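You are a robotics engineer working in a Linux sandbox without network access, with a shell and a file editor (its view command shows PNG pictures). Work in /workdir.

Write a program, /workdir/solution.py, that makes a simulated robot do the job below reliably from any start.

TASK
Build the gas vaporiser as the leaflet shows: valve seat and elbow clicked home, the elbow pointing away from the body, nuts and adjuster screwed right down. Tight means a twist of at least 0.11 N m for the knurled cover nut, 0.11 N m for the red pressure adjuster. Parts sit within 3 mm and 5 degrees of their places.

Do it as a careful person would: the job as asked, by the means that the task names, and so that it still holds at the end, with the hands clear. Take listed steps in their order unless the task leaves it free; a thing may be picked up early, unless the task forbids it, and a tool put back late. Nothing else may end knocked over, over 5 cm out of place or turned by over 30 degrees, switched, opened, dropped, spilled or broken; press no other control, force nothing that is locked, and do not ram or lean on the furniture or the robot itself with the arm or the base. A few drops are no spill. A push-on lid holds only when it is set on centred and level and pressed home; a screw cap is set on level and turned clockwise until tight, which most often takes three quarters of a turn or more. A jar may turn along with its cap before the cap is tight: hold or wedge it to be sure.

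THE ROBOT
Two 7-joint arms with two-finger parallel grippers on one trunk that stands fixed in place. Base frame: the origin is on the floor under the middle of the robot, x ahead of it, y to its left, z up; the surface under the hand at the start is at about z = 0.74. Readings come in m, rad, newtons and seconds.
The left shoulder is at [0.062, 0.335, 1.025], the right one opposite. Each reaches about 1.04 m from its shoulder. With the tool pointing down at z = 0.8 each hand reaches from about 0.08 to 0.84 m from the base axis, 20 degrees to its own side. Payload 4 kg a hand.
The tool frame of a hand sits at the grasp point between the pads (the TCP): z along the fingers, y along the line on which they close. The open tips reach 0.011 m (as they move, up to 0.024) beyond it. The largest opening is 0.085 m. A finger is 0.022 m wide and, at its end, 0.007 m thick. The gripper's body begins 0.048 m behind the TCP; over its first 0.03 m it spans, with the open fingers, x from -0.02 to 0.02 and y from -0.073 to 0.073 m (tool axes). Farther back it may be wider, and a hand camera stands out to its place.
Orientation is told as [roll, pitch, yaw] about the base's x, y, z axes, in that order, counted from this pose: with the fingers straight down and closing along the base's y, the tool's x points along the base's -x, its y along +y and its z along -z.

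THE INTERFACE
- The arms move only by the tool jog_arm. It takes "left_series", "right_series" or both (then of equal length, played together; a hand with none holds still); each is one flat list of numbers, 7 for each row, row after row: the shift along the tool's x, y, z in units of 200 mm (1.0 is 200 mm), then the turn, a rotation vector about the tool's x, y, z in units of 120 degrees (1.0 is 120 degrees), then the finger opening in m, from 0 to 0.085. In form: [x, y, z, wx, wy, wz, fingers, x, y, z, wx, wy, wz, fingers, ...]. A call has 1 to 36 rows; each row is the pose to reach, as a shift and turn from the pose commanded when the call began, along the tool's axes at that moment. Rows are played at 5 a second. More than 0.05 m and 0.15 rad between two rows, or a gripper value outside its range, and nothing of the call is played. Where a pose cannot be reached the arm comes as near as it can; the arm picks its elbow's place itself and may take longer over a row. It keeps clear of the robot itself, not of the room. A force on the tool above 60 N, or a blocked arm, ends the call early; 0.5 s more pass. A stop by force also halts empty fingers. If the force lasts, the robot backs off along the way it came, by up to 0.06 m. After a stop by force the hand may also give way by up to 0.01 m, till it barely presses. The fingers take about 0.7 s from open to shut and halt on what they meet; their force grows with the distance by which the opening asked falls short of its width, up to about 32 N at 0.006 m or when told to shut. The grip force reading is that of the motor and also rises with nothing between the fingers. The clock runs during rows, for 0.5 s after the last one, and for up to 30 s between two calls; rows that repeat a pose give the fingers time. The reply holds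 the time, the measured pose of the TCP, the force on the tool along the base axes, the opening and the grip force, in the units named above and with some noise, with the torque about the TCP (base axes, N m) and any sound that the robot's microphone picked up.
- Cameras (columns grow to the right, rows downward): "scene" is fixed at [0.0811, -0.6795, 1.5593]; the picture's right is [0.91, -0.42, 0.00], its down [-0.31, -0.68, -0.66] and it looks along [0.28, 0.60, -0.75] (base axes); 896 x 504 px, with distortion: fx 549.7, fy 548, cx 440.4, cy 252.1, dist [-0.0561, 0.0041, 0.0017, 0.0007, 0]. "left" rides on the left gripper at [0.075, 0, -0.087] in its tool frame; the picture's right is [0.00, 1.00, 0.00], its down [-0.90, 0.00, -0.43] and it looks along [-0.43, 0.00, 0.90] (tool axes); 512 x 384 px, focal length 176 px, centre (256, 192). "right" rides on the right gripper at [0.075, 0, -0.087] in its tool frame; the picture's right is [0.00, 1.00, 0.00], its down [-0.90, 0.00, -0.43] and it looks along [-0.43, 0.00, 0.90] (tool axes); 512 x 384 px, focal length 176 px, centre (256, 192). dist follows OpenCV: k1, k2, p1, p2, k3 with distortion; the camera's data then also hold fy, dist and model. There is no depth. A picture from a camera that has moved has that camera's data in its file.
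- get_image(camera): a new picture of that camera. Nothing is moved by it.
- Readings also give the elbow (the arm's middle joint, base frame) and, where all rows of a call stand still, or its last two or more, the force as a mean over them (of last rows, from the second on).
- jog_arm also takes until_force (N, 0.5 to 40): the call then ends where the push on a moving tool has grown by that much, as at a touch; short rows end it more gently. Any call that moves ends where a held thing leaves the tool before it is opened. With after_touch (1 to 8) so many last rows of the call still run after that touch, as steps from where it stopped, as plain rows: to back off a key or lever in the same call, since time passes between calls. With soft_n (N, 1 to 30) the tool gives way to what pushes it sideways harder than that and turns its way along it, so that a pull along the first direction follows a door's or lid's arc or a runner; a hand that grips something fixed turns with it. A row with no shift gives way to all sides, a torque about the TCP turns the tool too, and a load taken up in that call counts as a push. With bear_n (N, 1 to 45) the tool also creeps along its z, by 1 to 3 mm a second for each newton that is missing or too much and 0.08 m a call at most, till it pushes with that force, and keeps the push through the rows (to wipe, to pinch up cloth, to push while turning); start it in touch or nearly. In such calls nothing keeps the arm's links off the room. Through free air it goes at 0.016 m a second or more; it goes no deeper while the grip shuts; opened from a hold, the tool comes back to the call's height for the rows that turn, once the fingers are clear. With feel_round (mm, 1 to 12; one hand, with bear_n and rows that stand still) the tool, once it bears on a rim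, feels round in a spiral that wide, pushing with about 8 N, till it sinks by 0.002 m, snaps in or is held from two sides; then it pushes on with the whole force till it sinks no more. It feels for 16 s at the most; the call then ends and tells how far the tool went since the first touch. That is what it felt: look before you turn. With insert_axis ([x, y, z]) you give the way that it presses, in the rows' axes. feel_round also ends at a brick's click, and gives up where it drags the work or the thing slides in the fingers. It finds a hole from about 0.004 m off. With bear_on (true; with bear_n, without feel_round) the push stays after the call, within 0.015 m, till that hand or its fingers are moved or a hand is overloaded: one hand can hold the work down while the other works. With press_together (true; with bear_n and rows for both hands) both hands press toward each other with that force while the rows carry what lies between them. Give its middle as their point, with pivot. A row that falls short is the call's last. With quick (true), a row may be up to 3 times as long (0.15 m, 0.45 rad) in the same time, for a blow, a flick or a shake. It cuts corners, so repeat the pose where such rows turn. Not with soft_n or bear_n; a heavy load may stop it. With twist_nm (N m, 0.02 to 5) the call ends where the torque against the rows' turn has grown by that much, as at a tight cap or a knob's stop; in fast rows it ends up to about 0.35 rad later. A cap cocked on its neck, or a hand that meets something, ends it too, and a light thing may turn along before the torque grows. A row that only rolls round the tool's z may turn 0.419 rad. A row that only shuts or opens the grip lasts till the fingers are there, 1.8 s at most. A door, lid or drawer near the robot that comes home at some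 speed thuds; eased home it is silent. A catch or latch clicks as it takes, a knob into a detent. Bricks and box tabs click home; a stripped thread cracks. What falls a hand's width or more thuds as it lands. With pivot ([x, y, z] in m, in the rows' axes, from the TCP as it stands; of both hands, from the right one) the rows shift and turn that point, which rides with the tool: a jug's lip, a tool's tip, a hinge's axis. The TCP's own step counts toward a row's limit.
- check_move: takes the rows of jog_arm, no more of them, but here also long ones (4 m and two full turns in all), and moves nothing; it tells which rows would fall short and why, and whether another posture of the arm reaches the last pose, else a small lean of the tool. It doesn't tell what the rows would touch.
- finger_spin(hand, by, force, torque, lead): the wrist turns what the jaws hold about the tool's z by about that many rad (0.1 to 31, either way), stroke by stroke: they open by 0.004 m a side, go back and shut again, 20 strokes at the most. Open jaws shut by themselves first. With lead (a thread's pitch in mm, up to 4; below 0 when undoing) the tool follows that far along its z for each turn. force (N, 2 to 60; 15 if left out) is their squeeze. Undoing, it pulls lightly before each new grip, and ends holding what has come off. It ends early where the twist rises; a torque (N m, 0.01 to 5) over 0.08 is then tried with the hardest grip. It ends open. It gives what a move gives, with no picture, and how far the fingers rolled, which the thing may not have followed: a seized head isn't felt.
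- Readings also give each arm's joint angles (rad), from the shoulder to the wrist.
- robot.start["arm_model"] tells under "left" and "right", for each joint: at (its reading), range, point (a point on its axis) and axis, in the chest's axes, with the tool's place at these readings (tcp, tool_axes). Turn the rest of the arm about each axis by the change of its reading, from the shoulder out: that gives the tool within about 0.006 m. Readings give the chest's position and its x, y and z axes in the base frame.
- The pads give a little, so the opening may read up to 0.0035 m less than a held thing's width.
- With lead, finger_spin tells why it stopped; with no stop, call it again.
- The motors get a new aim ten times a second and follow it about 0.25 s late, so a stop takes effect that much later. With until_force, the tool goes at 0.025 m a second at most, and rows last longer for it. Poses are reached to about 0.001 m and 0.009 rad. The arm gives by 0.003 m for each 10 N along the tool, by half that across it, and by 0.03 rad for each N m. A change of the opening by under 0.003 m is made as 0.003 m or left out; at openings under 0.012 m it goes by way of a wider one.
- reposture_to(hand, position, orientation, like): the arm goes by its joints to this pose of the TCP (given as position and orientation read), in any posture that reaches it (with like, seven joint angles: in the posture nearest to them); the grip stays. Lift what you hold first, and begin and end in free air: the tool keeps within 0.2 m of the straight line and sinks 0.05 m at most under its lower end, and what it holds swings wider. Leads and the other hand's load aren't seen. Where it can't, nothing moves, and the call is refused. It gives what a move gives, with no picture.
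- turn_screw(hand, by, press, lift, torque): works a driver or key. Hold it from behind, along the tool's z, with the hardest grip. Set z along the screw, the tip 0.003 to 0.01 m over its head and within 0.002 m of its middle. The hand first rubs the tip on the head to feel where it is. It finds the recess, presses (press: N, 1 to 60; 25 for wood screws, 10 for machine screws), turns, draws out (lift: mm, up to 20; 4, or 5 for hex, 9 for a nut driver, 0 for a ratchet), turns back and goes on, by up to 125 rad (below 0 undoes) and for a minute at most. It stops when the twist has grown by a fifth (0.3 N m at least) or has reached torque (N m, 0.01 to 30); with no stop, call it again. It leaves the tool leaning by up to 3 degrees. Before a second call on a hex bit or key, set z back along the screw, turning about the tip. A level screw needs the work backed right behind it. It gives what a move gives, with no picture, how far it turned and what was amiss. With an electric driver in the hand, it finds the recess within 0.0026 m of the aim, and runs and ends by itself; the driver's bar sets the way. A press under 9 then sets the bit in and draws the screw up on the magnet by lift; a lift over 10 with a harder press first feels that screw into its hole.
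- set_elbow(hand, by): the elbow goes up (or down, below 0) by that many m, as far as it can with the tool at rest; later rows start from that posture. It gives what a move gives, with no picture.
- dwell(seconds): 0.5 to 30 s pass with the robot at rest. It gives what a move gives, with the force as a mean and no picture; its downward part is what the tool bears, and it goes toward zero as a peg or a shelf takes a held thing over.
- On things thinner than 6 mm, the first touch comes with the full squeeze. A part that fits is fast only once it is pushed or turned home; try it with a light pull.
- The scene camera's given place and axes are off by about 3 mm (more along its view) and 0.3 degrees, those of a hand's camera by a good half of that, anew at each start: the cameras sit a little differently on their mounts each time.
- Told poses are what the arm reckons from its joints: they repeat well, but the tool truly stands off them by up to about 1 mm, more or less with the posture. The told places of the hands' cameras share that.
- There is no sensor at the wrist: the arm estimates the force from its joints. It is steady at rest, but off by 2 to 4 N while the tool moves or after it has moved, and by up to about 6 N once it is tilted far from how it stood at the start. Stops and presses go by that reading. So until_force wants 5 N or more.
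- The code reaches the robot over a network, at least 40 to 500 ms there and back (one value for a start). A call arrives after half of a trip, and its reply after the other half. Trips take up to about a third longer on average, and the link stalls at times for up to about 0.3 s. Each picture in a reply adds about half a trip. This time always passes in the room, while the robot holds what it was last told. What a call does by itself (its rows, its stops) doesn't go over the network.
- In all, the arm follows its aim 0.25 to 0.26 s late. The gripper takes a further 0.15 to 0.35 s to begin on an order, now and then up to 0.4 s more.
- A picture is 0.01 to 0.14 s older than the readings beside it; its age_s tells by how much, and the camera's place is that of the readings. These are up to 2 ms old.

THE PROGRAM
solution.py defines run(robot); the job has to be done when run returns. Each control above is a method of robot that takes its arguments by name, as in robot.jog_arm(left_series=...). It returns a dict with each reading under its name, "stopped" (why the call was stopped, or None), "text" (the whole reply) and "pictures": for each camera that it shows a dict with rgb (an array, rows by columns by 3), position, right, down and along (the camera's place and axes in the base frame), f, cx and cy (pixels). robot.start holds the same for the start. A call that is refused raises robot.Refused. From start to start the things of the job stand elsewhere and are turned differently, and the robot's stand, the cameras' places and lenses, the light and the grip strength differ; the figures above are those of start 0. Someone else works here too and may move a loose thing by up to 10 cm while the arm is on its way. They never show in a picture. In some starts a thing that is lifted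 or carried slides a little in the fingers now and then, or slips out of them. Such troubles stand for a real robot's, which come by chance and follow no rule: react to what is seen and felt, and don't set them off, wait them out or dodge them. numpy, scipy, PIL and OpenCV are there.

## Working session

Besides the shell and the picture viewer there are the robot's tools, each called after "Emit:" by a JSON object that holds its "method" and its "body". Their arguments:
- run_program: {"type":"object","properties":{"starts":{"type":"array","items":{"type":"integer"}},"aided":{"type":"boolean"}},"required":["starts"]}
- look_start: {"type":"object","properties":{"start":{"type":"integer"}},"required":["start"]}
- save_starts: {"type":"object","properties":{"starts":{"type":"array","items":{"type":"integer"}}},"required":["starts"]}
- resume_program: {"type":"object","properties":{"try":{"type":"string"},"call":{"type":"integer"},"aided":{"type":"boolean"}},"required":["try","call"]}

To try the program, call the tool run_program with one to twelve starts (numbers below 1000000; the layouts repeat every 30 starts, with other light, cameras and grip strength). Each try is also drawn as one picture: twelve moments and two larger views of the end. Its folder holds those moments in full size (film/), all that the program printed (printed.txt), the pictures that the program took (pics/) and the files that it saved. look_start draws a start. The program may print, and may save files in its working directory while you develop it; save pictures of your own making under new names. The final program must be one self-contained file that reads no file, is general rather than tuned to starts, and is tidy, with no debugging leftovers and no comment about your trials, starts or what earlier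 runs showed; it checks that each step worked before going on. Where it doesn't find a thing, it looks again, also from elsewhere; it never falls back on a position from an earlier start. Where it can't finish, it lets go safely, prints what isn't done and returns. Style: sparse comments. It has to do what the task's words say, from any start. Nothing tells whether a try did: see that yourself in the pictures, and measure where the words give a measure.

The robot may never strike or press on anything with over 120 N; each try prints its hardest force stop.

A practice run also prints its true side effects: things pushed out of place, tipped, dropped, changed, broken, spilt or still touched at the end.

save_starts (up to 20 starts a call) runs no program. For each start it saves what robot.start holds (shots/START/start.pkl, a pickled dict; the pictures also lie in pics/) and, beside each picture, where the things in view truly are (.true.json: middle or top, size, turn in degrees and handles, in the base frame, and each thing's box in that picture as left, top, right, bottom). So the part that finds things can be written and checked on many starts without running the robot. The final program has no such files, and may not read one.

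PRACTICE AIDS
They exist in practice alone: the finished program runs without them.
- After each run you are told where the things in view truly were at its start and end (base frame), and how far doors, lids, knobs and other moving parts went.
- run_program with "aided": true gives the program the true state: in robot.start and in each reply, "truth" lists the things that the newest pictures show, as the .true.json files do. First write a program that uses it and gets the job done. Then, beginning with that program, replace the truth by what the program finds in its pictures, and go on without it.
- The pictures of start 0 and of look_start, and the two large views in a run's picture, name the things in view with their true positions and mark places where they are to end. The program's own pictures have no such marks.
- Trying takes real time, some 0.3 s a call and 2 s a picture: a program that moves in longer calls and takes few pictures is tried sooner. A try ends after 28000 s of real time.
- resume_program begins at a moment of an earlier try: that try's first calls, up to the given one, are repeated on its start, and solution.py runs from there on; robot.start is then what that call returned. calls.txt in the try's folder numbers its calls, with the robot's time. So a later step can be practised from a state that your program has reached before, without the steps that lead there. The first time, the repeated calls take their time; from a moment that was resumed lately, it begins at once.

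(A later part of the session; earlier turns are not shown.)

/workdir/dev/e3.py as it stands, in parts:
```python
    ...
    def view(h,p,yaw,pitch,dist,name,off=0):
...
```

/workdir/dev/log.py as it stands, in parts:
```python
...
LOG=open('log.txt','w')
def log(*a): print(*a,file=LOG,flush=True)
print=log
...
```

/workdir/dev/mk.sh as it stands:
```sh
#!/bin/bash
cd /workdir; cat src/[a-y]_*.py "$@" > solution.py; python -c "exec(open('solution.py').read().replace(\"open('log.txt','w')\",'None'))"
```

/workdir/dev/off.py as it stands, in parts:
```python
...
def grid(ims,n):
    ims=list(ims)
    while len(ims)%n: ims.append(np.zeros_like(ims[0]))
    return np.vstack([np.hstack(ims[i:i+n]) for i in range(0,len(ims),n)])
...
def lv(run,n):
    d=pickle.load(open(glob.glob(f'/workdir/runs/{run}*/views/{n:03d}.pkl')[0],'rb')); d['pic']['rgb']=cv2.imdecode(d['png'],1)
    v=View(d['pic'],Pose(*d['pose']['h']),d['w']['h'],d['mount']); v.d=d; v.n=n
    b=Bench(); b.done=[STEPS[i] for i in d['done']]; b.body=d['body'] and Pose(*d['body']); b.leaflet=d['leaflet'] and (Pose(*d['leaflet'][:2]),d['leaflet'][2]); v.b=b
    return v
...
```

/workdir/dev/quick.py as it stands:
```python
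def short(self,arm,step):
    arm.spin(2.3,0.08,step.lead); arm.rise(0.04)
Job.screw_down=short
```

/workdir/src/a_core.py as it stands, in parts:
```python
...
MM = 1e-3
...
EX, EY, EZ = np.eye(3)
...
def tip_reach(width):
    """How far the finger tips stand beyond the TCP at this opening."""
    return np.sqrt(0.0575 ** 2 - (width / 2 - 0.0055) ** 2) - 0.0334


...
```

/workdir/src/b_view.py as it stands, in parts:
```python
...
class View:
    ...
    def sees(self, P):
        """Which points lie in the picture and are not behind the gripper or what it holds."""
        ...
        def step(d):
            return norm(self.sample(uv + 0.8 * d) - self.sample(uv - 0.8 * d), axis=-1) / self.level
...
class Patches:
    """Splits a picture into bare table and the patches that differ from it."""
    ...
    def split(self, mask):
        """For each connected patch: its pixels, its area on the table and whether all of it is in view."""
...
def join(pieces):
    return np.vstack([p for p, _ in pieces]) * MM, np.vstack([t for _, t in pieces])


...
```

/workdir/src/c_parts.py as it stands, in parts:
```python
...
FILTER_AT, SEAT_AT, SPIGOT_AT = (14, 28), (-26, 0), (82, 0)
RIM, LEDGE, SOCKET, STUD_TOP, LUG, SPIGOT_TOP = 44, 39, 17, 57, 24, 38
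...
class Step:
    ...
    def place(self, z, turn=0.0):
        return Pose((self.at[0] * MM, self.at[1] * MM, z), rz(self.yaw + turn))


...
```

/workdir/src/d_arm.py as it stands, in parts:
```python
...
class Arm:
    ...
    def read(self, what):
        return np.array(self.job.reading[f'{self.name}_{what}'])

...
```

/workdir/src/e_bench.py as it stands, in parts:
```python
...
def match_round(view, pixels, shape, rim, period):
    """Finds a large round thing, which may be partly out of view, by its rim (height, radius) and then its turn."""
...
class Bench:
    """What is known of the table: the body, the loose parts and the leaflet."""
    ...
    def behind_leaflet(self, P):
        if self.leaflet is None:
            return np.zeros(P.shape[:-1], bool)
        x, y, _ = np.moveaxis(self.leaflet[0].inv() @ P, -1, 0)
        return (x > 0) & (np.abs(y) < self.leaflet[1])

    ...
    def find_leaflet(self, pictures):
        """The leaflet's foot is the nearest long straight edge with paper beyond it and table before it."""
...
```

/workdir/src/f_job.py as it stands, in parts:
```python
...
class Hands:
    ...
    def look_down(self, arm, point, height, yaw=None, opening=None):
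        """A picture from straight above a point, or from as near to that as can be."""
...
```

```bash
cd /workdir; cat src/f_job.py
```

```text
# ---------------------------------------------------------------- getting about, looking, taking

def lowest_tip(pose, width):
    return min((pose @ (x, y, tip_reach(width)))[2] for x in (-0.011, 0.011) for y in (-width / 2, width / 2))


def pinch(thing):
    """For a part in any posture: the middle and width of a grip, and the yaws at which it can be made."""
    kind, pose = thing.kind, thing.pose
    if kind is ELBOW and thing.posture != 'upright':
        return pose @ (0.0115, 0, 0.02), 0.049, pose.yaw + rad([90, 270])
    centre = pose @ (0, 0, (kind.tips + kind.height) / 2)
    if thing.posture == 'lying':
        return centre, kind.width, heading(pose.R[:, 2]) + rad([0, 180])
    if kind is ROCKER:
        centre = centre - 0.0135 * pose.R[:, 0]
    return centre, kind.width, pose.yaw + (rad([0, 180]) if kind.period == 360 else kind.turns)


def pivoted(point, R):
    return Pose(point - R @ point, R)


class Hands:
    """Both arms over the bench."""

    def __init__(self, robot):
        self.robot, self.reading = robot, robot.start
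        self.arms = [Arm(self, 'left'), Arm(self, 'right')]
        self.bench = Bench()
        self.active, self.last_seen = None, np.array([0.5, 0.0, TABLE])

    def use(self, arm):
        if self.active not in (None, arm):
            self.travel(self.active, self.active.parking)
        self.active = arm

    def cost(self, arm, pose, opening=None, ignore=None, body=True):
        """How awkward a pose is; infinite if it is out of reach or touches something."""
        if not arm.reaches(pose) or arm.stretch(pose.shifted(at_height((0, 0), TABLE + 0.1 - pose.p[2]))) > 0.728:
            return np.inf
        gap = self.bench.clearance(*arm.spheres([pose], opening), ignore, body)
        if gap < 0.002:
            return np.inf
        return (max(0, 1 - gap / 0.025) * 3 + (arm.winding(pose) / rad(150)) ** 4
                + ((arm.stretch(pose) - 0.48) / 0.24) ** 2 + 0.05 * abs(arm.winding(pose) - arm.winding(arm.aim)))

    def travel(self, arm, goal, opening=None, descend=True):
        """Rises as far as needed to pass over everything, goes across and, if asked to, down to the goal."""
        for z in TABLE + np.arange(0.085, 0.33, 0.008):
            ends = [Pose(at_height(pose.p, max(z, pose.p[2])), pose.R) for pose in (arm.aim, goal)]
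            path = ends[:1] + arm.steps(*ends, 0.015)
            gap = self.bench.clearance(*arm.spheres(path, max(arm.opening, opening or 0)))
            if gap > 0.012 and min(map(arm.stretch, path)) > 0.258:
                break
        if ends[0].p[2] > arm.aim.p[2] + 0.002:
            arm.go(ends[0], step=0.025)
        arm.go(*ends[1:], *[goal] * descend, opening=opening)

    def look_down(self, arm, point, height, yaw=None, opening=None):
        """A picture from straight above a point, or from as near to that as can be."""
        self.use(arm)
        yaw = yaw_of(arm.aim.R) if yaw is None else yaw
        inward = -flat(arm.bearing(point))
        options = []
        for turn in rad(np.arange(-180, 180, 15)):
            R = down(yaw + turn)
            for back, up in ((0, 0), (0, 0.02), (0, 0.04), (0.03, 0), (-0.04, 0), (0.03, 0.04), (0.07, 0.02), (0, 0.08)):
                pose = Pose(at_height(point, TABLE + height + up) + back * inward - R @ CAMERA_AT, R)
                options.append((0.4 * abs(turn) + 25 * up + 40 * abs(back), pose))
        for _, pose in sorted(options, key=lambda option: option[0]):
            if arm.reaches(pose) and self.bench.clearance(*arm.spheres([pose], opening)) > 0.0125:
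                self.travel(arm, pose, opening)
                return arm.look()
        raise Setback('there is no place from which to look')

    def nearest_arm(self, p):
        return min(self.arms, key=lambda arm: abs(norm(p[:2] - arm.shoulder[:2]) - 0.4) - 0.05 * (arm is self.active))

    def overview(self, p):
        arm = self.nearest_arm(p)
        return Patches(self.look_down(arm, p, 0.28, arm.side * np.pi / 2, 0.085))

    def survey(self):
        bench = self.bench
        for x in (0.5, 0.4):
            bench.pictures += [self.overview(np.array([x, y, TABLE])) for y in (-0.42, -0.26, -0.1, 0.1, 0.26, 0.42)]
            bench.leaflet = bench.find_leaflet(bench.pictures)
            bench.body = bench.find_body(bench.pictures)
            if bench.body is not None:
                for patches in bench.pictures:
                    bench.notice(patches)
                return
        raise Setback('the body was not found')

    def calibrate(self, arm):
        """Three pictures of the body from round about tell how the camera really sits on the hand."""
        bench = self.bench
        for _ in range(3):
            self.find_body(arm)
            centre = bench.body.p - flat(arm.bearing(bench.body.p)) * max(0, arm.stretch(Pose(bench.body.p, TOOL_DOWN)) - 0.66)
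            views = []
            for yaw in rad([90, 180, 270])[::arm.side] + arm.bearing(centre):
                self.travel(arm, Pose(centre + 0.095 * EZ, down(yaw)), 0.085)
                views.append(arm.look())
            body, share = fit(views, bench.shape, bench.body, [5e-3, 5e-3, 0, 0, 0, 0.1], (4, 4, 3, 3, 2, 2, 1.5, 1.5),
                              [2e-3] * 3 + [rad(0.2)] * 3)
            if share > 0.6:
                bench.body = body
                return
            arm.mount[:] = 0
        raise Setback(f'the {arm.name} camera does not show the body clearly')

    def fit_body(self, view):
        """Brings the body's pose up to date if the picture shows it where it was."""
        bench = self.bench
        body, _ = search(view, bench.shape, bench.body, 0.006, rad([-3, -1.5, 0, 1.5, 3]))
        body, share = fit([view], bench.shape, body, [2e-3, 2e-3, 5e-4, 0, 0, 0.03])
        if share > 0.55:
            bench.body = Pose(at_height(body.p, TABLE), body.R)
        return share > 0.55

    def find_body(self, arm, yaw=None):
        """Looks at the body from above, and round about if it is no longer there. Returns the picture."""
        bench, last = self.bench, self.bench.body.p
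        for shift in [(0, 0, 0), (0, 0, 0), 0.1 * EY, -0.1 * EY, -0.1 * EX, 0.1 * EX]:
            view = self.look_down(arm, bench.body.p, 0.19, yaw)
            if self.fit_body(view):
                return view
            moved = bench.find_body([Patches(self.look_down(arm, last + shift, 0.28, yaw))])
            bench.body = moved or bench.body
        raise Setback('the body was not found')

    def seek(self, kind):
        """The best known part of a kind; if there is none, looks from more and more places."""
        bench = self.bench
        alike = [thing.p for thing in bench.things if thing.kind.colours == kind.colours]
        places = [np.array([x, y, TABLE]) for x in (0.36, 0.5, 0.64) for y in np.arange(-0.48, 0.5, 0.16)]
        places = [self.last_seen] + sorted(places, key=lambda p: norm(p - self.last_seen))
        while True:
            found = [thing for thing in bench.things if thing.kind is kind]
            if found:
                return min(found, key=lambda thing: norm(thing.p - bench.body.p) - 2 * min(thing.score, 0.5))
            if alike and (len(places) < 18 or kind not in bench.dropped):
                p = alike.pop()
                bench.notice(Patches(self.look_down(self.nearest_arm(p), p, 0.17)))
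            elif places:
                bench.notice(self.overview(places.pop(0)))
            else:
                raise Setback(f'the {kind.name} was not found')

    def inspect(self, arm, thing, yaw=None):
        """The part as seen from close above; None if it is not there or is something else."""
        self.last_seen = thing.p
        view = self.look_down(arm, thing.p, 0.16 + thing.kind.radius / 3, yaw, min(0.085, pinch(thing)[1] + 0.016))
        self.bench.things.remove(thing)
        self.bench.notice(Patches(view))
        found = [new for new in self.bench.things
                 if new.view is view and new.kind is thing.kind and norm(new.p - thing.p) < 0.015 and new.score > 0.3]
        if not found:
            self.bench.things = [new for new in self.bench.things if new.kind is not thing.kind
                                 or new.score > 0.3 or norm(new.p - thing.p) > 0.015]
        return found[0] if found else None

    def take(self, arm, thing, grasp):
        """Comes down on a part, shuts the fingers on it and lifts it."""
        width = pinch(thing)[1]
        self.travel(arm, grasp, min(0.085, width + 0.016), descend=False)
        if arm.feel(grasp, 8) and arm.tool.p[2] > grasp.p[2] + 0.002:
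            raise Setback(f'a finger came down on something at the {thing.kind.name}')
        arm.grip(0)
        if not -0.003 < arm.width - width < 0.002:
            raise Setback(f'the fingers missed the {thing.kind.name}')
        self.bench.things.remove(thing)
        arm.hold = Hold(thing, arm.tool, arm.width)
        arm.rise(0.02)
        return arm.hold

    def in_hand(self, arm, view):
        """Where a picture shows the held part, in the tool's frame; raises if it has slid."""
        hold, hidden = arm.hold, view.held
        view.held = ()
        pose, _ = search(view, hold.kind.shape, view.tool @ hold.pose, 0.006)
        pose, share = fit([view], hold.kind.shape, pose, [1e-3, 1e-3, 0, 0, 0, 0.02 * bool(hold.kind.period)])
        view.held, pose = hidden, view.tool.inv() @ pose
        if share < 0.35 or norm(pose.p - hold.pose.p) > 0.0018:
            raise Setback(f'the {hold.kind.name} has slid in the fingers')
        return pose

    def set_down(self, arm, pose):
        """Lowers the held part till it stands on the table, with the tool near a pose, and lets go."""
        hold = arm.hold
        self.travel(arm, pose, descend=False)
        arm.go(pose.shifted(0.02 * EZ), step=0.02)
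        arm.feel(pose.shifted(-0.004 * EZ), 6, 0.002)
        self.last_seen = at_height(arm.tool @ hold.pose.p, TABLE)
        arm.release(0.014)
        arm.rise(0.05)
        self.bench.dropped.add(hold.kind)
        self.bench.notice(Patches(self.look_down(arm, self.last_seen, 0.17)))

    def relocate(self, arm, thing, suits):
        """Moves a part to a free spot, turned as needed, where it suits."""
        kind, (centre, width, yaws) = thing.kind, pinch(thing)
        tips = kind.tips if thing.posture == 'upright' else 0.003
        across = np.cross(flat(arm.bearing(centre)), EZ)
        options = []
        for lean in rad([0, 7, -7, 14, -14]):
            for yaw in yaws:
                grasp = Pose(centre, rot(lean * across) @ down(yaw)) @ Pose((0, 0, 0.005 - tip_reach(width)))
                grasp = grasp.shifted((TABLE + tips - lowest_tip(grasp, width)) * EZ)
                askew = abs(lean * grasp.R[:, 1] @ np.cross(across, EZ))
                options.append((self.cost(arm, grasp, width + 0.016, thing) + 8 * abs(lean) + 20 * askew, grasp))
        cost, grasp = min(options, key=lambda option: option[0])
        spots = [np.array([x, y, TABLE]) for x in np.arange(0.3, 0.66, 0.025) for y in np.arange(-0.4, 0.4, 0.025)]
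        for p in sorted(spots, key=lambda p: norm(p - thing.p) + norm(p - (0.48, 0, TABLE))) if cost < np.inf else ():
            if not self.bench.free(p, kind.radius + 0.01, thing):
                continue
            for turn in rad([0, 45, -45, 90, -90, 135, -135, 180]):
                carry = Pose(p - thing.p) @ pivoted(thing.p, rz(turn))
                if self.cost(arm, carry @ grasp, width + 0.016, thing) < 3 and suits(thing.carried(carry)):
                    hold = self.take(arm, thing, grasp)
                    return self.set_down(arm, carry @ hold.taken)
        raise Setback(f'the {kind.name} cannot be moved to a better place')

    def tilts(self, arm, thing):
        """Ways to take a fallen part with a leaning hand and give it a quarter turn: (cost, grasp, end)."""
        centre, width, yaws = pinch(thing)
        tops = [flat(heading(thing.pose.R[:, 2]))] if thing.posture == 'lying' else [flat(yaw) for yaw in yaws[::2]]
        ways = []
        for top in tops:
            quarter = pivoted(centre, rot(np.cross(top, EZ) * np.pi / 2))
            after = quarter @ thing.pose
            foot = after.p[2] - (thing.posture != 'lying') * thing.kind.width / 2
            quarter = quarter.shifted((TABLE - foot) * EZ)
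            for lean, side in ((rad(30), 1), (rad(60), -1)):
                z = -np.cos(lean) * EZ - np.sin(lean) * top
                x = side * (np.cos(lean) * top - np.sin(lean) * EZ)
                grasp = Pose(centre + (0.006 - tip_reach(width)) * z, np.c_[x, np.cross(z, x), z])
                grasp = grasp.shifted(max(0, TABLE + 0.0012 - lowest_tip(grasp, width)) * EZ)
                grasp = grasp.shifted(max(0, TABLE + 0.0005 - lowest_tip(quarter @ grasp, width)) * top)
                first = self.cost(arm, grasp, width + 0.016, thing.original)
                for turn in rad(np.arange(-180, 180, 30)) if first < np.inf else ():
                    end = pivoted(centre, rz(turn)) @ quarter @ grasp
                    path = arm.steps(grasp.shifted(0.05 * EZ), end.shifted(0.05 * EZ), turn=0.25)
                    if all(0.285 < arm.stretch(pose) < 0.715 for pose in path) \
                            and self.bench.clearance(*arm.spheres(path, width), thing.original) > 0.01:
                        ways.append((first + self.cost(arm, end, width + 0.016, thing.original) + 0.3 * abs(turn), grasp, end))
        return sorted((way for way in ways if way[0] < np.inf), key=lambda way: way[0])

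    def turn_up(self, arm, thing):
        """Stands a lying part up, or lays an upside-down one on its side."""
        for _, grasp, end in self.tilts(arm, thing)[:6]:
            if arm.can_follow([grasp.shifted(0.06 * EZ), grasp, end.shifted(0.05 * EZ), end]):
                self.take(arm, thing, grasp)
                return self.set_down(arm, end)
        return self.relocate(arm, thing, lambda there: norm(there.p - thing.p) + norm(there.pose.R - thing.pose.R) > 0.05
                             and any(way[0] < 2 for way in self.tilts(arm, there)))


# ---------------------------------------------------------------- the build

class Job(Hands):
    def plan(self, step, thing, arms):
        """The easiest way to take a standing part straight to its place: (cost, arm, grasp, the turn it gets)."""
        kind, options = step.kind, []
        for arm in arms:
            for side in (0, np.pi):
                grip = Pose((step.shift, 0, kind.tips + tip_reach(kind.width)), down(side))
                first, grasp = min(((self.cost(arm, pose, kind.width + 0.016, thing.original), pose) for pose in
                                    (thing.pose @ Pose((0, 0, 0), rz(turn)) @ grip for turn in kind.turns)),
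                                   key=lambda option: option[0])
                then = min(self.placing_cost(arm, step, turn, grip) for turn in step.turns)
                options.append((first + then + 0.4 * (arm is not self.active), arm, grasp))
        best = min(options, key=lambda option: option[0])
        return best[1:] if best[0] < np.inf else (None, None)

    def placing_cost(self, arm, step, turn, grip):
        high, low = (self.bench.body @ step.place(z, turn) @ grip for z in (step.entry + 0.04, step.home))
        return self.cost(arm, low, step.kind.width + 0.01, body=False) if arm.reaches(high) else np.inf

    def fetch(self, step):
        """Ends with the step's part upright in a hand that reaches its place."""
        for _ in range(14):
            thing = self.seek(step.kind)
            arm, grasp = self.plan(step, thing, self.arms) if thing.posture == 'upright' else (None, None)
            direct, arm = arm is not None, arm or self.nearest_arm(thing.p)
            thing = self.inspect(arm, thing, grasp and yaw_of(grasp.R))
            if thing is None:
                continue
            if thing.posture != 'upright':
                self.turn_up(arm, thing)
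                continue
            grasp = self.plan(step, thing, [arm])[1]
            if grasp:
                hold = self.take(arm, thing, grasp)
                if step.kind is ROCKER:
                    hold.pose.R = TOOL_DOWN @ rz(np.pi * (hold.pose.R[0, 0] > 0))
                hold.pose.p[1] = 0
                hold.pose.p[1] = self.in_hand(arm, arm.look()).p[1]
                return arm
            if direct or not self.plan(step, thing, self.arms)[0]:
                self.relocate(arm, thing, lambda there: self.plan(step, there, self.arms)[0])
        raise Setback(f'the {step.kind.name} could not be taken')

    def insert(self, arm, step):
        """Lowers the held part into its place, feeling round if it catches on the way in."""
        bench, hold = self.bench, arm.hold
        grip = hold.pose.inv()

        def foot():
            return (arm.tool @ hold.pose.p)[2] - TABLE

        for _ in range(3):
            turn = min(step.turns, key=lambda turn: self.placing_cost(arm, step, turn, grip))
            self.in_hand(arm, self.find_body(arm, yaw_of((bench.body @ step.place(0, turn) @ grip).R)))
            if self.placing_cost(arm, step, turn, grip) == np.inf:
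                raise Setback(f'the place of the {step.kind.name} is out of reach')
            goal = bench.body @ step.place(step.entry + 0.0025, turn) @ grip
            self.travel(arm, goal, descend=False)
            over = arm.aim
            self.in_hand(arm, arm.look())
            if not arm.feel(goal.shifted(0.004 * EZ)):
                arm.settle(goal, hold.pose.p)
                touched = arm.feel(arm.aim.shifted((step.rest - 0.003 - foot()) * EZ), step=0.001)
                if touched and foot() > step.rest + 0.0025:
                    arm.bear(8, feel_round=3)
                    arm.bear(1)
                if touched and abs(foot() - step.rest) < 0.0025:
                    return
            arm.go(Pose(at_height(arm.aim.p, over.p[2]), arm.aim.R), step=0.01)
        raise Setback(f'the {step.kind.name} does not go in')

    def click_home(self, arm, step):
        top = step.rest + step.kind.height
        turn = min(step.turns, key=lambda turn: 0)
        presses = [self.bench.body @ step.place(top + tip_reach(0), turn) @ Pose((0, 0, 0), down(side)) for side in (0, np.pi)]
        press = min(presses, key=lambda pose: self.cost(arm, pose, 0, body=False) + abs(arm.winding(pose) - arm.winding(arm.aim)))
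        self.travel(arm, press, 0, descend=False)
        arm.grip(0)
        if not arm.feel(press.shifted(-0.004 * EZ), 6, 0.002) or abs(arm.tool.p[2] - press.p[2]) > 0.004:
            raise Setback(f'the {step.kind.name} is not where it is to be pressed')
        for force in (32, 40, 45):
            arm.bear(force)
            clicked = re.search('heard:.*(snap|click)', self.reading['text'])
            if clicked:
                break
        arm.bear(1)
        arm.rise(0.04)
        if not clicked:
            raise Setback(f'the {step.kind.name} did not click')

    def screw_down(self, arm, step):
        """Runs the thread down, tightens it while pressing the body to the table, then tries the twist."""
        turns, travel = 0.0, (step.rest - step.home) / MM / step.lead
        while turns < travel + 4:
            rolled, seated = arm.spin(4 * np.pi, 0.08, step.lead)
            turns += max(0.25, rolled / (2 * np.pi))
            if seated:
                arm.grip(0)
                arm.bear(8)
                arm.play([arm.aim @ Pose((0, 0, 0), rz(rad(a))) for a in (0, 3, 6, 9, 12, 12)], bear_n=8)
                arm.bear(1)
                arm.grip(step.kind.width + 0.008)
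                if arm.spin(0.2, 0.13, step.lead)[1]:
                    return arm.rise(0.04)
        raise Setback(f'the {step.kind.name} does not come tight')

    def sits(self, arm, step, z):
        """Whether the picture from where the hand is shows the part in its place."""
        view = arm.look()
        self.fit_body(view)
        place = self.bench.body @ step.place(z)
        pose, _ = search(view, step.kind.shape, place, 0.004)
        pose, share = fit([view], step.kind.shape, pose, [1e-3, 1e-3, 0, 0, 0, 0.03 * bool(step.kind.period)])
        return share > 0.35 and norm(pose.p - place.p) < 0.0025 and abs(wrap(pose.yaw - place.yaw)) < rad(4)

    def install(self, step):
        arm = self.fetch(step)
        self.insert(arm, step)
        if step.lead:
            self.screw_down(arm, step)
        else:
            arm.release(0.008 if step.kind.rim else 0.005)
            arm.rise(0.04)
        if step.clicks:
            self.click_home(arm, step)
        self.bench.done.append(step)
        if not self.sits(arm, step, step.home):
            print(f'the {step.kind.name} does not look right')

    def recover(self, error):
        """Puts back what is still in the hand and gets clear."""
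        arm = self.active
        if isinstance(error, Dropped):
            self.bench.dropped.add(arm.hold.kind)
            self.last_seen = at_height(arm.tool.p, TABLE)
            arm.hold = None
        if arm.hold:
            self.set_down(arm, arm.hold.taken)
        elif arm.tool.p[2] < TABLE + 0.14:
            arm.grip(arm.width + 0.008)
            arm.rise(0.05)

    def attempt(self, action, *arguments):
        error = None
        for _ in range(8):
            try:
                if error:
                    self.recover(error)
                return action(*arguments)
            except Setback as setback:
                print(setback)
                error = setback
        raise error

    def build(self):
        for arm in self.arms:
            arm.repose(arm.parking)
        self.survey()
        for arm in self.arms[::-1]:
            self.calibrate(arm)
        for step in STEPS:
            self.attempt(self.install, step)


def run(robot):
    job = Job(robot)
    try:
        job.build()
    except (Setback, robot.Refused) as error:
        print('Not done:', ', '.join(step.kind.name for step in STEPS if step not in job.bench.done), f'({error})')
    if job.active:
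        job.travel(job.active, job.active.parking)
```

```bash
cd /workdir; python - <<'E'
s=open('dev/log.py').read()
s=s.replace("def log(*a): print(*a,file=LOG,flush=True)","def log(*a): LOG.write(' '.join(map(str,a))+'\\n'); LOG.flush()")
open('dev/log.py','w').write(s)
E
ls runs/014_start3 runs/014_start3/views runs/014_start0/views; cat > dev/t8.py <<'E'
exec(open('/workdir/dev/off.py').read())
for run in ['014_start3','014_start0']:
    n=len(glob.glob(f'/workdir/runs/{run}/views/*'))
    V=[lv(run,i+1) for i in range(n)]
    P=[Patches(v) for v in V]
    b=Bench(); b.leaflet=b.find_leaflet(P[:6]); print(run,b.leaflet and (b.leaflet[0].p,b.leaflet[0].yaw,b.leaflet[1]))
    for p in P:
        tb=[t for t in p.view.d['truth'] if 'body' in t['name']]
        for pixels,area,_ in p.split(p.odd&~b.behind_leaflet(p.spot)):
            if area>0.004:
                pose,score=match_round(p.view,pixels,b.shape,(RIM,58),360)
                print(p.view.n,round(area,4),pose.p.round(3),round(np.degrees(pose.yaw)),round(score,2),p.view.sees(pose @ (np.r_[SPIGOT_AT, SPIGOT_TOP] * MM)),tb and (tb[0]['centre'],tb[0]['yaw']))
    if run=='014_start3':
        cv2.imwrite('/workdir/v/a.png',grid([np.where(p.odd[...,None],v.rgb[:,:,::-1],v.rgb[:,:,::-1]//2) for v,p in list(zip(V,P))[:6]],3))
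E
python dev/t8.py
```

```text
runs/014_start0/views:
001.pkl
002.pkl
003.pkl
004.pkl
005.pkl
006.pkl
007.pkl
008.pkl
009.pkl
010.pkl
011.pkl
012.pkl

runs/014_start3:
calls.txt
film
film.png
log.txt
pics
printed.txt
solution.py
trace.txt
views

runs/014_start3/views:
001.pkl
002.pkl
003.pkl
004.pkl
005.pkl
006.pkl
007.pkl
008.pkl
009.pkl
010.pkl
011.pkl
012.pkl
014_start3 (array([0.70400301, 0.05365031, 0.74      ]), np.float64(0.08726646259971647), np.float64(0.21401974129124263))
1 0.0536 [ 0.225 -0.45   0.74 ] -166 0.09 False ([0.514, 0.04, 0.768], -92.0)
1 0.0161 [ 0.884 -0.596  0.74 ] 65 0.08 False ([0.514, 0.04, 0.768], -92.0)
1 0.0183 [ 0.493 -0.669  0.74 ] -90 0.06 False ([0.514, 0.04, 0.768], -92.0)
2 0.0533 [ 0.21 -0.28  0.74] -96 0.09 True ([0.514, 0.04, 0.768], -92.0)
2 0.009 [ 0.551 -0.173  0.74 ] 53 0.12 False ([0.514, 0.04, 0.768], -92.0)
2 0.0062 [ 0.92  -0.449  0.74 ] 0 0.09 False ([0.514, 0.04, 0.768], -92.0)
3 0.0515 [ 0.209 -0.129  0.74 ] -96 0.08 True ([0.514, 0.04, 0.768], -92.0)
3 0.0045 [ 0.475 -0.004  0.74 ] 88 0.08 False ([0.514, 0.04, 0.768], -92.0)
3 0.015 [ 0.558 -0.149  0.74 ] -132 0.22 True ([0.514, 0.04, 0.768], -92.0)
3 0.007 [ 0.916 -0.268  0.74 ] -94 0.09 True ([0.514, 0.04, 0.768], -92.0)
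4 0.0197 [0.501 0.043 0.74 ] -92 0.57 False ([0.514, 0.04, 0.768], -92.0)
4 0.0526 [0.208 0.126 0.74 ] 175 0.06 False ([0.514, 0.04, 0.768], -92.0)
4 0.0091 [0.336 0.047 0.74 ] -85 0.09 False ([0.514, 0.04, 0.768], -92.0)
4 0.0188 [0.843 0.27  0.74 ] 93 0.24 False ([0.514, 0.04, 0.768], -92.0)
5 0.0531 [0.219 0.31  0.74 ] -99 0.09 True ([0.514, 0.04, 0.768], -92.0)
5 0.0406 [0.815 0.384 0.74 ] 97 0.23 True ([0.514, 0.04, 0.768], -92.0)
6 0.0531 [0.221 0.455 0.74 ] -83 0.09 True ([0.514, 0.04, 0.768], -92.0)
6 0.0241 [0.808 0.46  0.74 ] 96 0.16 True ([0.514, 0.04, 0.768], -92.0)
6 0.0052 [0.839 0.564 0.74 ] 96 0.11 True ([0.514, 0.04, 0.768], -92.0)
6 0.0051 [0.92  0.606 0.74 ] 11 0.09 False ([0.514, 0.04, 0.768], -92.0)
7 0.0821 [ 0.178 -0.416  0.74 ] -16 0.12 True ([0.514, 0.04, 0.768], -92.0)
7 0.0181 [ 0.391 -0.669  0.74 ] -90 0.07 False ([0.514, 0.04, 0.768], -92.0)
7 0.007 [ 0.757 -0.662  0.74 ] -142 0.08 False ([0.514, 0.04, 0.768], -92.0)
8 0.0826 [ 0.179 -0.255  0.74 ] 55 0.09 True ([0.514, 0.04, 0.768], -92.0)
8 0.0089 [ 0.537 -0.173  0.74 ] 52 0.12 False ([0.514, 0.04, 0.768], -92.0)
9 0.0826 [ 0.143 -0.135  0.74 ] -180 0.03 False ([0.514, 0.04, 0.768], -92.0)
9 0.0047 [ 0.483 -0.003  0.74 ] 72 0.09 False ([0.514, 0.04, 0.768], -92.0)
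9 0.0136 [ 0.531 -0.164  0.74 ] -36 0.25 True ([0.514, 0.04, 0.768], -92.0)
10 0.0219 [0.502 0.042 0.74 ] -92 0.46 False ([0.514, 0.04, 0.768], -92.0)
10 0.0838 [0.177 0.144 0.74 ] -178 0.05 True ([0.514, 0.04, 0.768], -92.0)
10 0.0091 [0.318 0.052 0.74 ] -90 0.1 False ([0.514, 0.04, 0.768], -92.0)
10 0.0133 [0.73  0.272 0.74 ] 149 0.13 False ([0.514, 0.04, 0.768], -92.0)
11 0.0848 [0.179 0.259 0.74 ] -180 0.06 True ([0.514, 0.04, 0.768], -92.0)
11 0.0145 [0.791 0.395 0.74 ] 75 0.14 True ([0.514, 0.04, 0.768], -92.0)
12 0.0842 [0.176 0.411 0.74 ] -98 0.08 True ([0.514, 0.04, 0.768], -92.0)
12 0.0121 [0.782 0.554 0.74 ] 83 0.13 True ([0.514, 0.04, 0.768], -92.0)
014_start0 (array([ 0.60650248, -0.13809596,  0.74      ]), np.float64(0.017453292519943295), np.float64(0.21601945937309236))
1 0.0369 [ 0.188 -0.513  0.74 ] -180 0.07 False ([0.485, -0.033, 0.768], 178.0)
1 0.0157 [ 0.882 -0.552  0.74 ] 1 0.08 False ([0.485, -0.033, 0.768], 178.0)
2 0.0363 [ 0.188 -0.375  0.74 ] -178 0.13 False ([0.485, -0.033, 0.768], 178.0)
2 0.0138 [ 0.505 -0.273  0.74 ] 3 0.14 True ([0.485, -0.033, 0.768], 178.0)
2 0.036 [ 0.777 -0.379  0.74 ] 84 0.21 True ([0.485, -0.033, 0.768], 178.0)
3 0.0164 [ 0.491 -0.019  0.74 ] -178 0.28 True ([0.485, -0.033, 0.768], 178.0)
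3 0.0351 [ 0.159 -0.207  0.74 ] -95 0.1 True ([0.485, -0.033, 0.768], 178.0)
3 0.0147 [ 0.504 -0.247  0.74 ] 96 0.27 True ([0.485, -0.033, 0.768], 178.0)
4 0.0073 [0.487 0.012 0.74 ] -141 0.12 False ([0.485, -0.033, 0.768], 178.0)
4 0.0358 [0.159 0.204 0.74 ] -179 0.08 False ([0.485, -0.033, 0.768], 178.0)
4 0.0092 [0.339 0.128 0.74 ] 37 0.1 True ([0.485, -0.033, 0.768], 178.0)
4 0.0186 [0.878 0.242 0.74 ] 46 0.15 False ([0.485, -0.033, 0.768], 178.0)
4 0.0086 [0.782 0.271 0.74 ] 97 0.28 False ([0.485, -0.033, 0.768], 178.0)
5 0.0374 [0.184 0.374 0.74 ] 180 0.12 False ([0.485, -0.033, 0.768], 178.0)
5 0.0305 [0.775 0.331 0.74 ] 5 0.21 True ([0.485, -0.033, 0.768], 178.0)
5 0.0145 [0.883 0.432 0.74 ] 95 0.1 False ([0.485, -0.033, 0.768], 178.0)
6 0.058 [0.768 0.481 0.74 ] 91 0.23 True ([0.485, -0.033, 0.768], 178.0)
6 0.0392 [0.182 0.511 0.74 ] -95 0.12 False ([0.485, -0.033, 0.768], 178.0)
6 0.0105 [0.768 0.481 0.74 ] 91 0.23 True ([0.485, -0.033, 0.768], 178.0)
6 0.0179 [0.5   0.665 0.74 ] -178 0.09 True ([0.485, -0.033, 0.768], 178.0)
7 0.0687 [ 0.171 -0.444  0.74 ] 90 0.08 True ([0.485, -0.033, 0.768], 178.0)
8 0.0684 [ 0.17  -0.268  0.74 ] -90 0.1 True ([0.485, -0.033, 0.768], 178.0)
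8 0.0137 [ 0.491 -0.275  0.74 ] 4 0.19 True ([0.485, -0.033, 0.768], 178.0)
9 0.0674 [ 0.17  -0.123  0.74 ] -90 0.08 True ([0.485, -0.033, 0.768], 178.0)
9 0.0164 [ 0.49  -0.021  0.74 ] 178 0.53 True ([0.485, -0.033, 0.768], 178.0)
9 0.0139 [ 0.493 -0.255  0.74 ] 4 0.25 True ([0.485, -0.033, 0.768], 178.0)
10 0.0083 [0.458 0.011 0.74 ] -97 0.09 False ([0.485, -0.033, 0.768], 178.0)
10 0.069 [0.167 0.12  0.74 ] -89 0.07 True ([0.485, -0.033, 0.768], 178.0)
10 0.0092 [0.349 0.108 0.74 ] -41 0.11 True ([0.485, -0.033, 0.768], 178.0)
10 0.0133 [0.759 0.272 0.74 ] 100 0.2 False ([0.485, -0.033, 0.768], 178.0)
11 0.0703 [0.142 0.265 0.74 ] 71 0.09 True ([0.485, -0.033, 0.768], 178.0)
11 0.0141 [0.754 0.379 0.74 ] 93 0.15 True ([0.485, -0.033, 0.768], 178.0)
12 0.0694 [0.169 0.44  0.74 ] -90 0.15 True ([0.485, -0.033, 0.768], 178.0)
12 0.0301 [0.746 0.547 0.74 ] 7 0.23 False ([0.485, -0.033, 0.768], 178.0)
12 0.0177 [0.386 0.664 0.74 ] -177 0.1 True ([0.485, -0.033, 0.768], 178.0)
```

View /workdir/v/a.png

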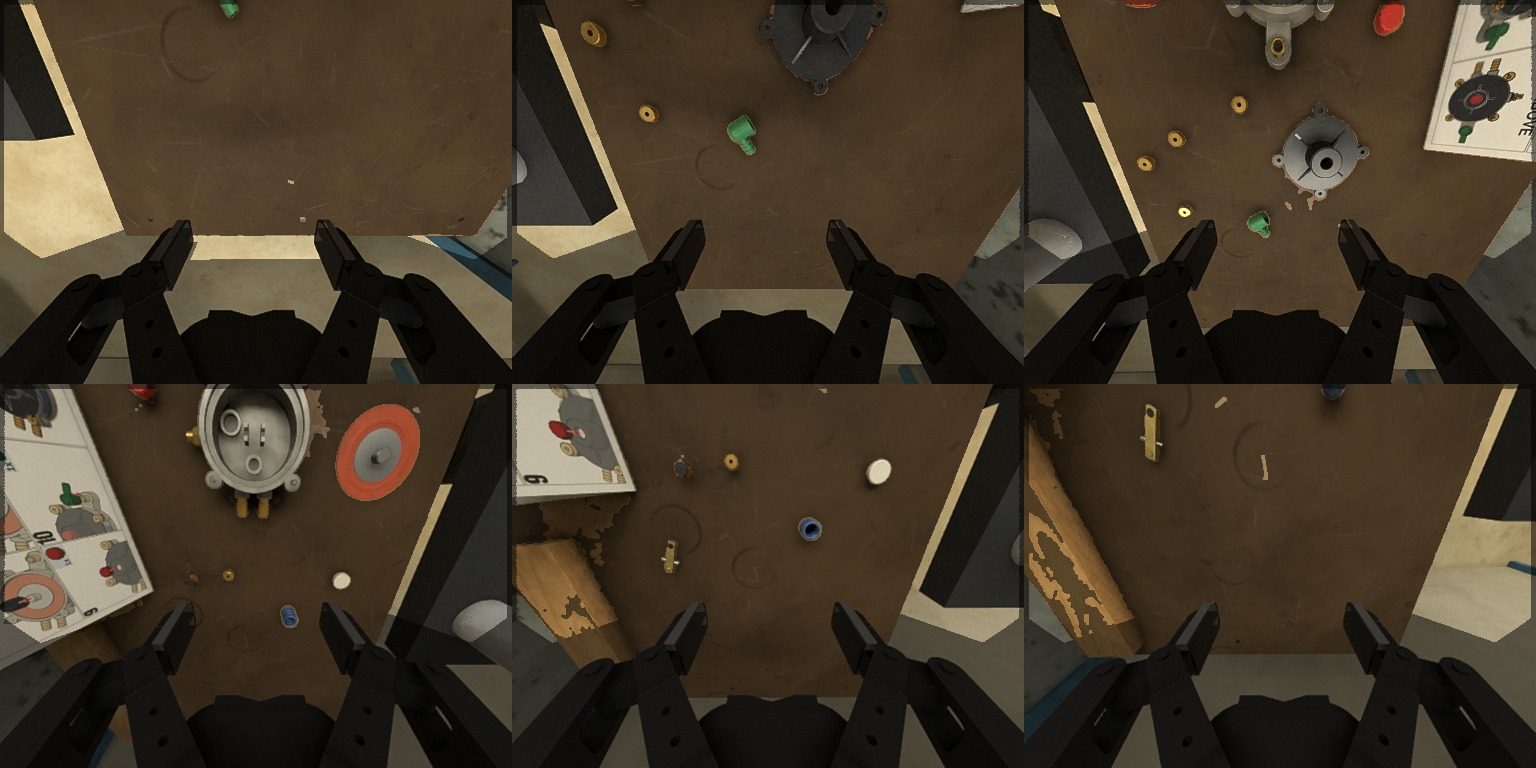

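```bash
cd /workdir; python - <<'E'
s=open('src/f_job.py').read()
s=s.replace("return Patches(self.look_down(arm, p, 0.28, arm.side * np.pi / 2, 0.085))","return Patches(self.look_down(arm, p - arm.side * 0.075 * EY, 0.28, arm.side * np.pi / 2, 0.085))")
s=s.replace("""        turn = min(step.turns, key=lambda turn: 0)
        presses = [self.bench.body @ step.place(top + tip_reach(0), turn) @""","""        presses = [self.bench.body @ step.place(top + tip_reach(0)) @""")
open('src/f_job.py','w').write(s)
E
bash dev/mk.sh dev/log.py dev/quick.py
```

```text
(no output)
```

Emit:
{"method": "run_program", "body": {"starts": [0,3,6,11], "aided": true}}

```text
start 0: the program ran to its end; ended at 1398 s after 1037 calls; force stops 0; side effects: none; picture: runs/015_start0/film.png
truly, at the start (base frame, m): vaporiser body middle [0.485, -0.033, 0.768], turned 178.0 degrees; bronze filter thimble middle [0.462, 0.238, 0.751], turned -157.0 degrees; valve rocker middle [0.517, 0.137, 0.745], turned 85.0 degrees; orange bossed diaphragm middle [0.327, 0.125, 0.749], turned -73.0 degrees; blue main spring middle [0.506, 0.263, 0.755], turned 131.0 degrees; nylon spring seat middle [0.34, 0.285, 0.747], turned -82.0 degrees; black tower cover middle [0.514, -0.27, 0.764], turned -84.0 degrees; brass valve seat middle [0.544, 0.191, 0.748], turned -170.0 degrees; knurled cover nut middle [0.258, -0.066, 0.746], turned 60.0 degrees; knurled cover nut middle [0.292, -0.252, 0.746], turned 112.0 degrees; knurled cover nut middle [0.377, -0.206, 0.746], turned -146.0 degrees; knurled cover nut middle [0.362, -0.435, 0.746], turned 117.0 degrees; red pressure adjuster middle [0.492, -0.163, 0.751], turned -43.0 degrees; green outlet elbow middle [0.5, -0.421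, 0.751], turned -121.0 degrees; vaporiser leaflet middle [0.703, -0.13, 0.873], turned -89.0 degrees
truly, at the end (base frame, m): vaporiser body middle [0.491, -0.027, 0.768], turned 178.0 degrees; bronze filter thimble middle [0.48, -0.043, 0.761], turned 80.0 degrees; valve rocker middle [0.501, 0.085, 0.745], turned 52.0 degrees; orange bossed diaphragm middle [0.327, 0.125, 0.749], turned -73.0 degrees; blue main spring middle [0.506, 0.263, 0.755], turned 131.0 degrees; nylon spring seat middle [0.34, 0.285, 0.747], turned -82.0 degrees; black tower cover middle [0.514, -0.27, 0.764], turned -84.0 degrees; brass valve seat middle [0.521, -0.017, 0.759], turned 7.0 degrees; knurled cover nut middle [0.258, -0.066, 0.746], turned 60.0 degrees; knurled cover nut middle [0.292, -0.252, 0.746], turned 112.0 degrees; knurled cover nut middle [0.377, -0.206, 0.746], turned -146.0 degrees; knurled cover nut middle [0.362, -0.435, 0.746], turned 117.0 degrees; red pressure adjuster middle [0.492, -0.163, 0.751], turned -43.0 degrees; green outlet elbow middle [0.5, -0.421, 0.751], turned -121.0 degrees

start 3: the program ran to its end; ended at 670 s after 383 calls; force stops 0; side effects: none; picture: runs/015_start3/film.png
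truly, at the start (base frame, m): vaporiser body middle [0.514, 0.04, 0.768], turned -92.0 degrees; bronze filter thimble middle [0.609, 0.237, 0.751], turned 152.0 degrees; valve rocker middle [0.659, 0.358, 0.745], turned 72.0 degrees; orange bossed diaphragm middle [0.342, 0.06, 0.749], turned -178.0 degrees; blue main spring middle [0.44, 0.311, 0.755], turned -2.0 degrees; nylon spring seat middle [0.355, 0.239, 0.747], turned -144.0 degrees; black tower cover middle [0.565, -0.167, 0.764], turned 140.0 degrees; brass valve seat middle [0.547, 0.228, 0.748], turned 89.0 degrees; knurled cover nut middle [0.447, -0.095, 0.746], turned 35.0 degrees; knurled cover nut middle [0.348, -0.141, 0.746], turned -16.0 degrees; knurled cover nut middle [0.291, -0.178, 0.746], turned 130.0 degrees; knurled cover nut middle [0.333, -0.266, 0.746], turned -84.0 degrees; red pressure adjuster middle [0.626, -0.007, 0.751], turned -5.0 degrees; green outlet elbow middle [0.468, -0.296, 0.751], turned -59.0 degrees; vaporiser leaflet middle [0.802, 0.062, 0.873], turned -84.0 degrees
truly, at the end (base frame, m): vaporiser body middle [0.539, 0.027, 0.768], turned -113.0 degrees; bronze filter thimble middle [0.477, 0.268, 0.748], turned 0.0 degrees; valve rocker middle [0.659, 0.358, 0.745], turned 72.0 degrees; orange bossed diaphragm middle [0.342, 0.06, 0.749], turned -178.0 degrees; blue main spring middle [0.44, 0.311, 0.755], turned -2.0 degrees; nylon spring seat middle [0.355, 0.239, 0.747], turned -144.0 degrees; black tower cover middle [0.565, -0.167, 0.764], turned 140.0 degrees; brass valve seat middle [0.547, 0.228, 0.748], turned 89.0 degrees; knurled cover nut middle [0.447, -0.095, 0.746], turned 35.0 degrees; knurled cover nut middle [0.333, -0.266, 0.746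], turned -84.0 degrees; red pressure adjuster middle [0.626, -0.007, 0.751], turned -5.0 degrees; green outlet elbow middle [0.468, -0.296, 0.751], turned -59.0 degrees; vaporiser leaflet middle [0.802, 0.062, 0.873], turned -84.0 degrees

start 6: the program ran to its end; ended at 1525 s after 941 calls; force stops 0; side effects: none; picture: runs/015_start6/film.png
truly, at the start (base frame, m): vaporiser body middle [0.557, 0.157, 0.768], turned -84.0 degrees; bronze filter thimble middle [0.47, 0.549, 0.751], turned -140.0 degrees; valve rocker middle [0.495, 0.312, 0.745], turned -152.0 degrees; orange bossed diaphragm middle [0.355, 0.079, 0.749], turned 45.0 degrees; blue main spring middle [0.526, 0.385, 0.755], turned -80.0 degrees; nylon spring seat middle [0.354, 0.337, 0.747], turned 77.0 degrees; black tower cover middle [0.676, -0.169, 0.764], turned -82.0 degrees; brass valve seat middle [0.562, 0.305, 0.748], turned 54.0 degrees; knurled cover nut middle [0.572, -0.021, 0.746], turned -138.0 degrees; knurled cover nut middle [0.568, -0.094, 0.746], turned 16.0 degrees; knurled cover nut middle [0.477, -0.132, 0.746], turned -156.0 degrees; knurled cover nut middle [0.54, -0.212, 0.746], turned -48.0 degrees; red pressure adjuster middle [0.502, 0.048, 0.751], turned 97.0 degrees; green outlet elbow middle [0.599, -0.304, 0.751], turned 144.0 degrees; vaporiser leaflet middle [0.791, 0.153, 0.873], turned -97.0 degrees
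truly, at the end (base frame, m): vaporiser body middle [0.554, 0.166, 0.768], turned -89.0 degrees; nylon spring seat middle [0.542, 0.17, 0.813], turned 63.0 degrees; black tower cover middle [0.543, 0.17, 0.806], turned 1.0 degrees; knurled cover nut middle [0.58, -0.012, 0.749], turned -30.0 degrees; knurled cover nut middle [0.573, -0.088, 0.749], turned 179.0 degrees; knurled cover nut middle [0.477, -0.132, 0.746], turned -156.0 degrees; knurled cover nut middle [0.54, -0.212, 0.746], turned -48.0 degrees; red pressure adjuster middle [0.502, 0.048, 0.751], turned 97.0 degrees; green outlet elbow middle [0.599, -0.304, 0.751], turned 144.0 degrees

start 11: the program ran to its end; ended at 811 s after 510 calls; force stops 0; side effects: vr spring is still touched; picture: runs/015_start11/film.png
truly, at the start (base frame, m): vaporiser body middle [0.562, -0.03, 0.768], turned -59.0 degrees; bronze filter thimble middle [0.75, 0.204, 0.751], turned -177.0 degrees; valve rocker middle [0.462, 0.207, 0.745], turned -176.0 degrees; orange bossed diaphragm middle [0.754, 0.32, 0.749], turned 103.0 degrees; blue main spring middle [0.737, 0.01, 0.755], turned -166.0 degrees; nylon spring seat middle [0.628, 0.178, 0.747], turned -21.0 degrees; black tower cover middle [0.692, -0.354, 0.764], turned -127.0 degrees; brass valve seat middle [0.71, 0.125, 0.748], turned -151.0 degrees; knurled cover nut middle [0.423, -0.119, 0.746], turned 142.0 degrees; knurled cover nut middle [0.402, -0.171, 0.746], turned 107.0 degrees; knurled cover nut middle [0.457, -0.254, 0.746], turned -110.0 degrees; knurled cover nut middle [0.395, -0.261, 0.746], turned -64.0 degrees; red pressure adjuster middle [0.657, -0.209, 0.751], turned 106.0 degrees; green outlet elbow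 middle [0.451, -0.385, 0.751], turned -7.0 degrees
truly, at the end (base frame, m): vaporiser body middle [0.558, -0.023, 0.768], turned -65.0 degrees; orange bossed diaphragm middle [0.546, -0.024, 0.787], turned 69.0 degrees; blue main spring middle [0.35, 0.481, 0.977], turned 120.0 degrees; nylon spring seat middle [0.628, 0.178, 0.747], turned -21.0 degrees; black tower cover middle [0.692, -0.354, 0.764], turned -127.0 degrees; knurled cover nut middle [0.423, -0.119, 0.746], turned 142.0 degrees; knurled cover nut middle [0.402, -0.171, 0.746], turned 107.0 degrees; knurled cover nut middle [0.457, -0.254, 0.746], turned -110.0 degrees; knurled cover nut middle [0.395, -0.261, 0.746], turned -64.0 degrees; red pressure adjuster middle [0.657, -0.209, 0.751], turned 106.0 degrees; green outlet elbow middle [0.451, -0.385, 0.751], turned -7.0 degrees
```

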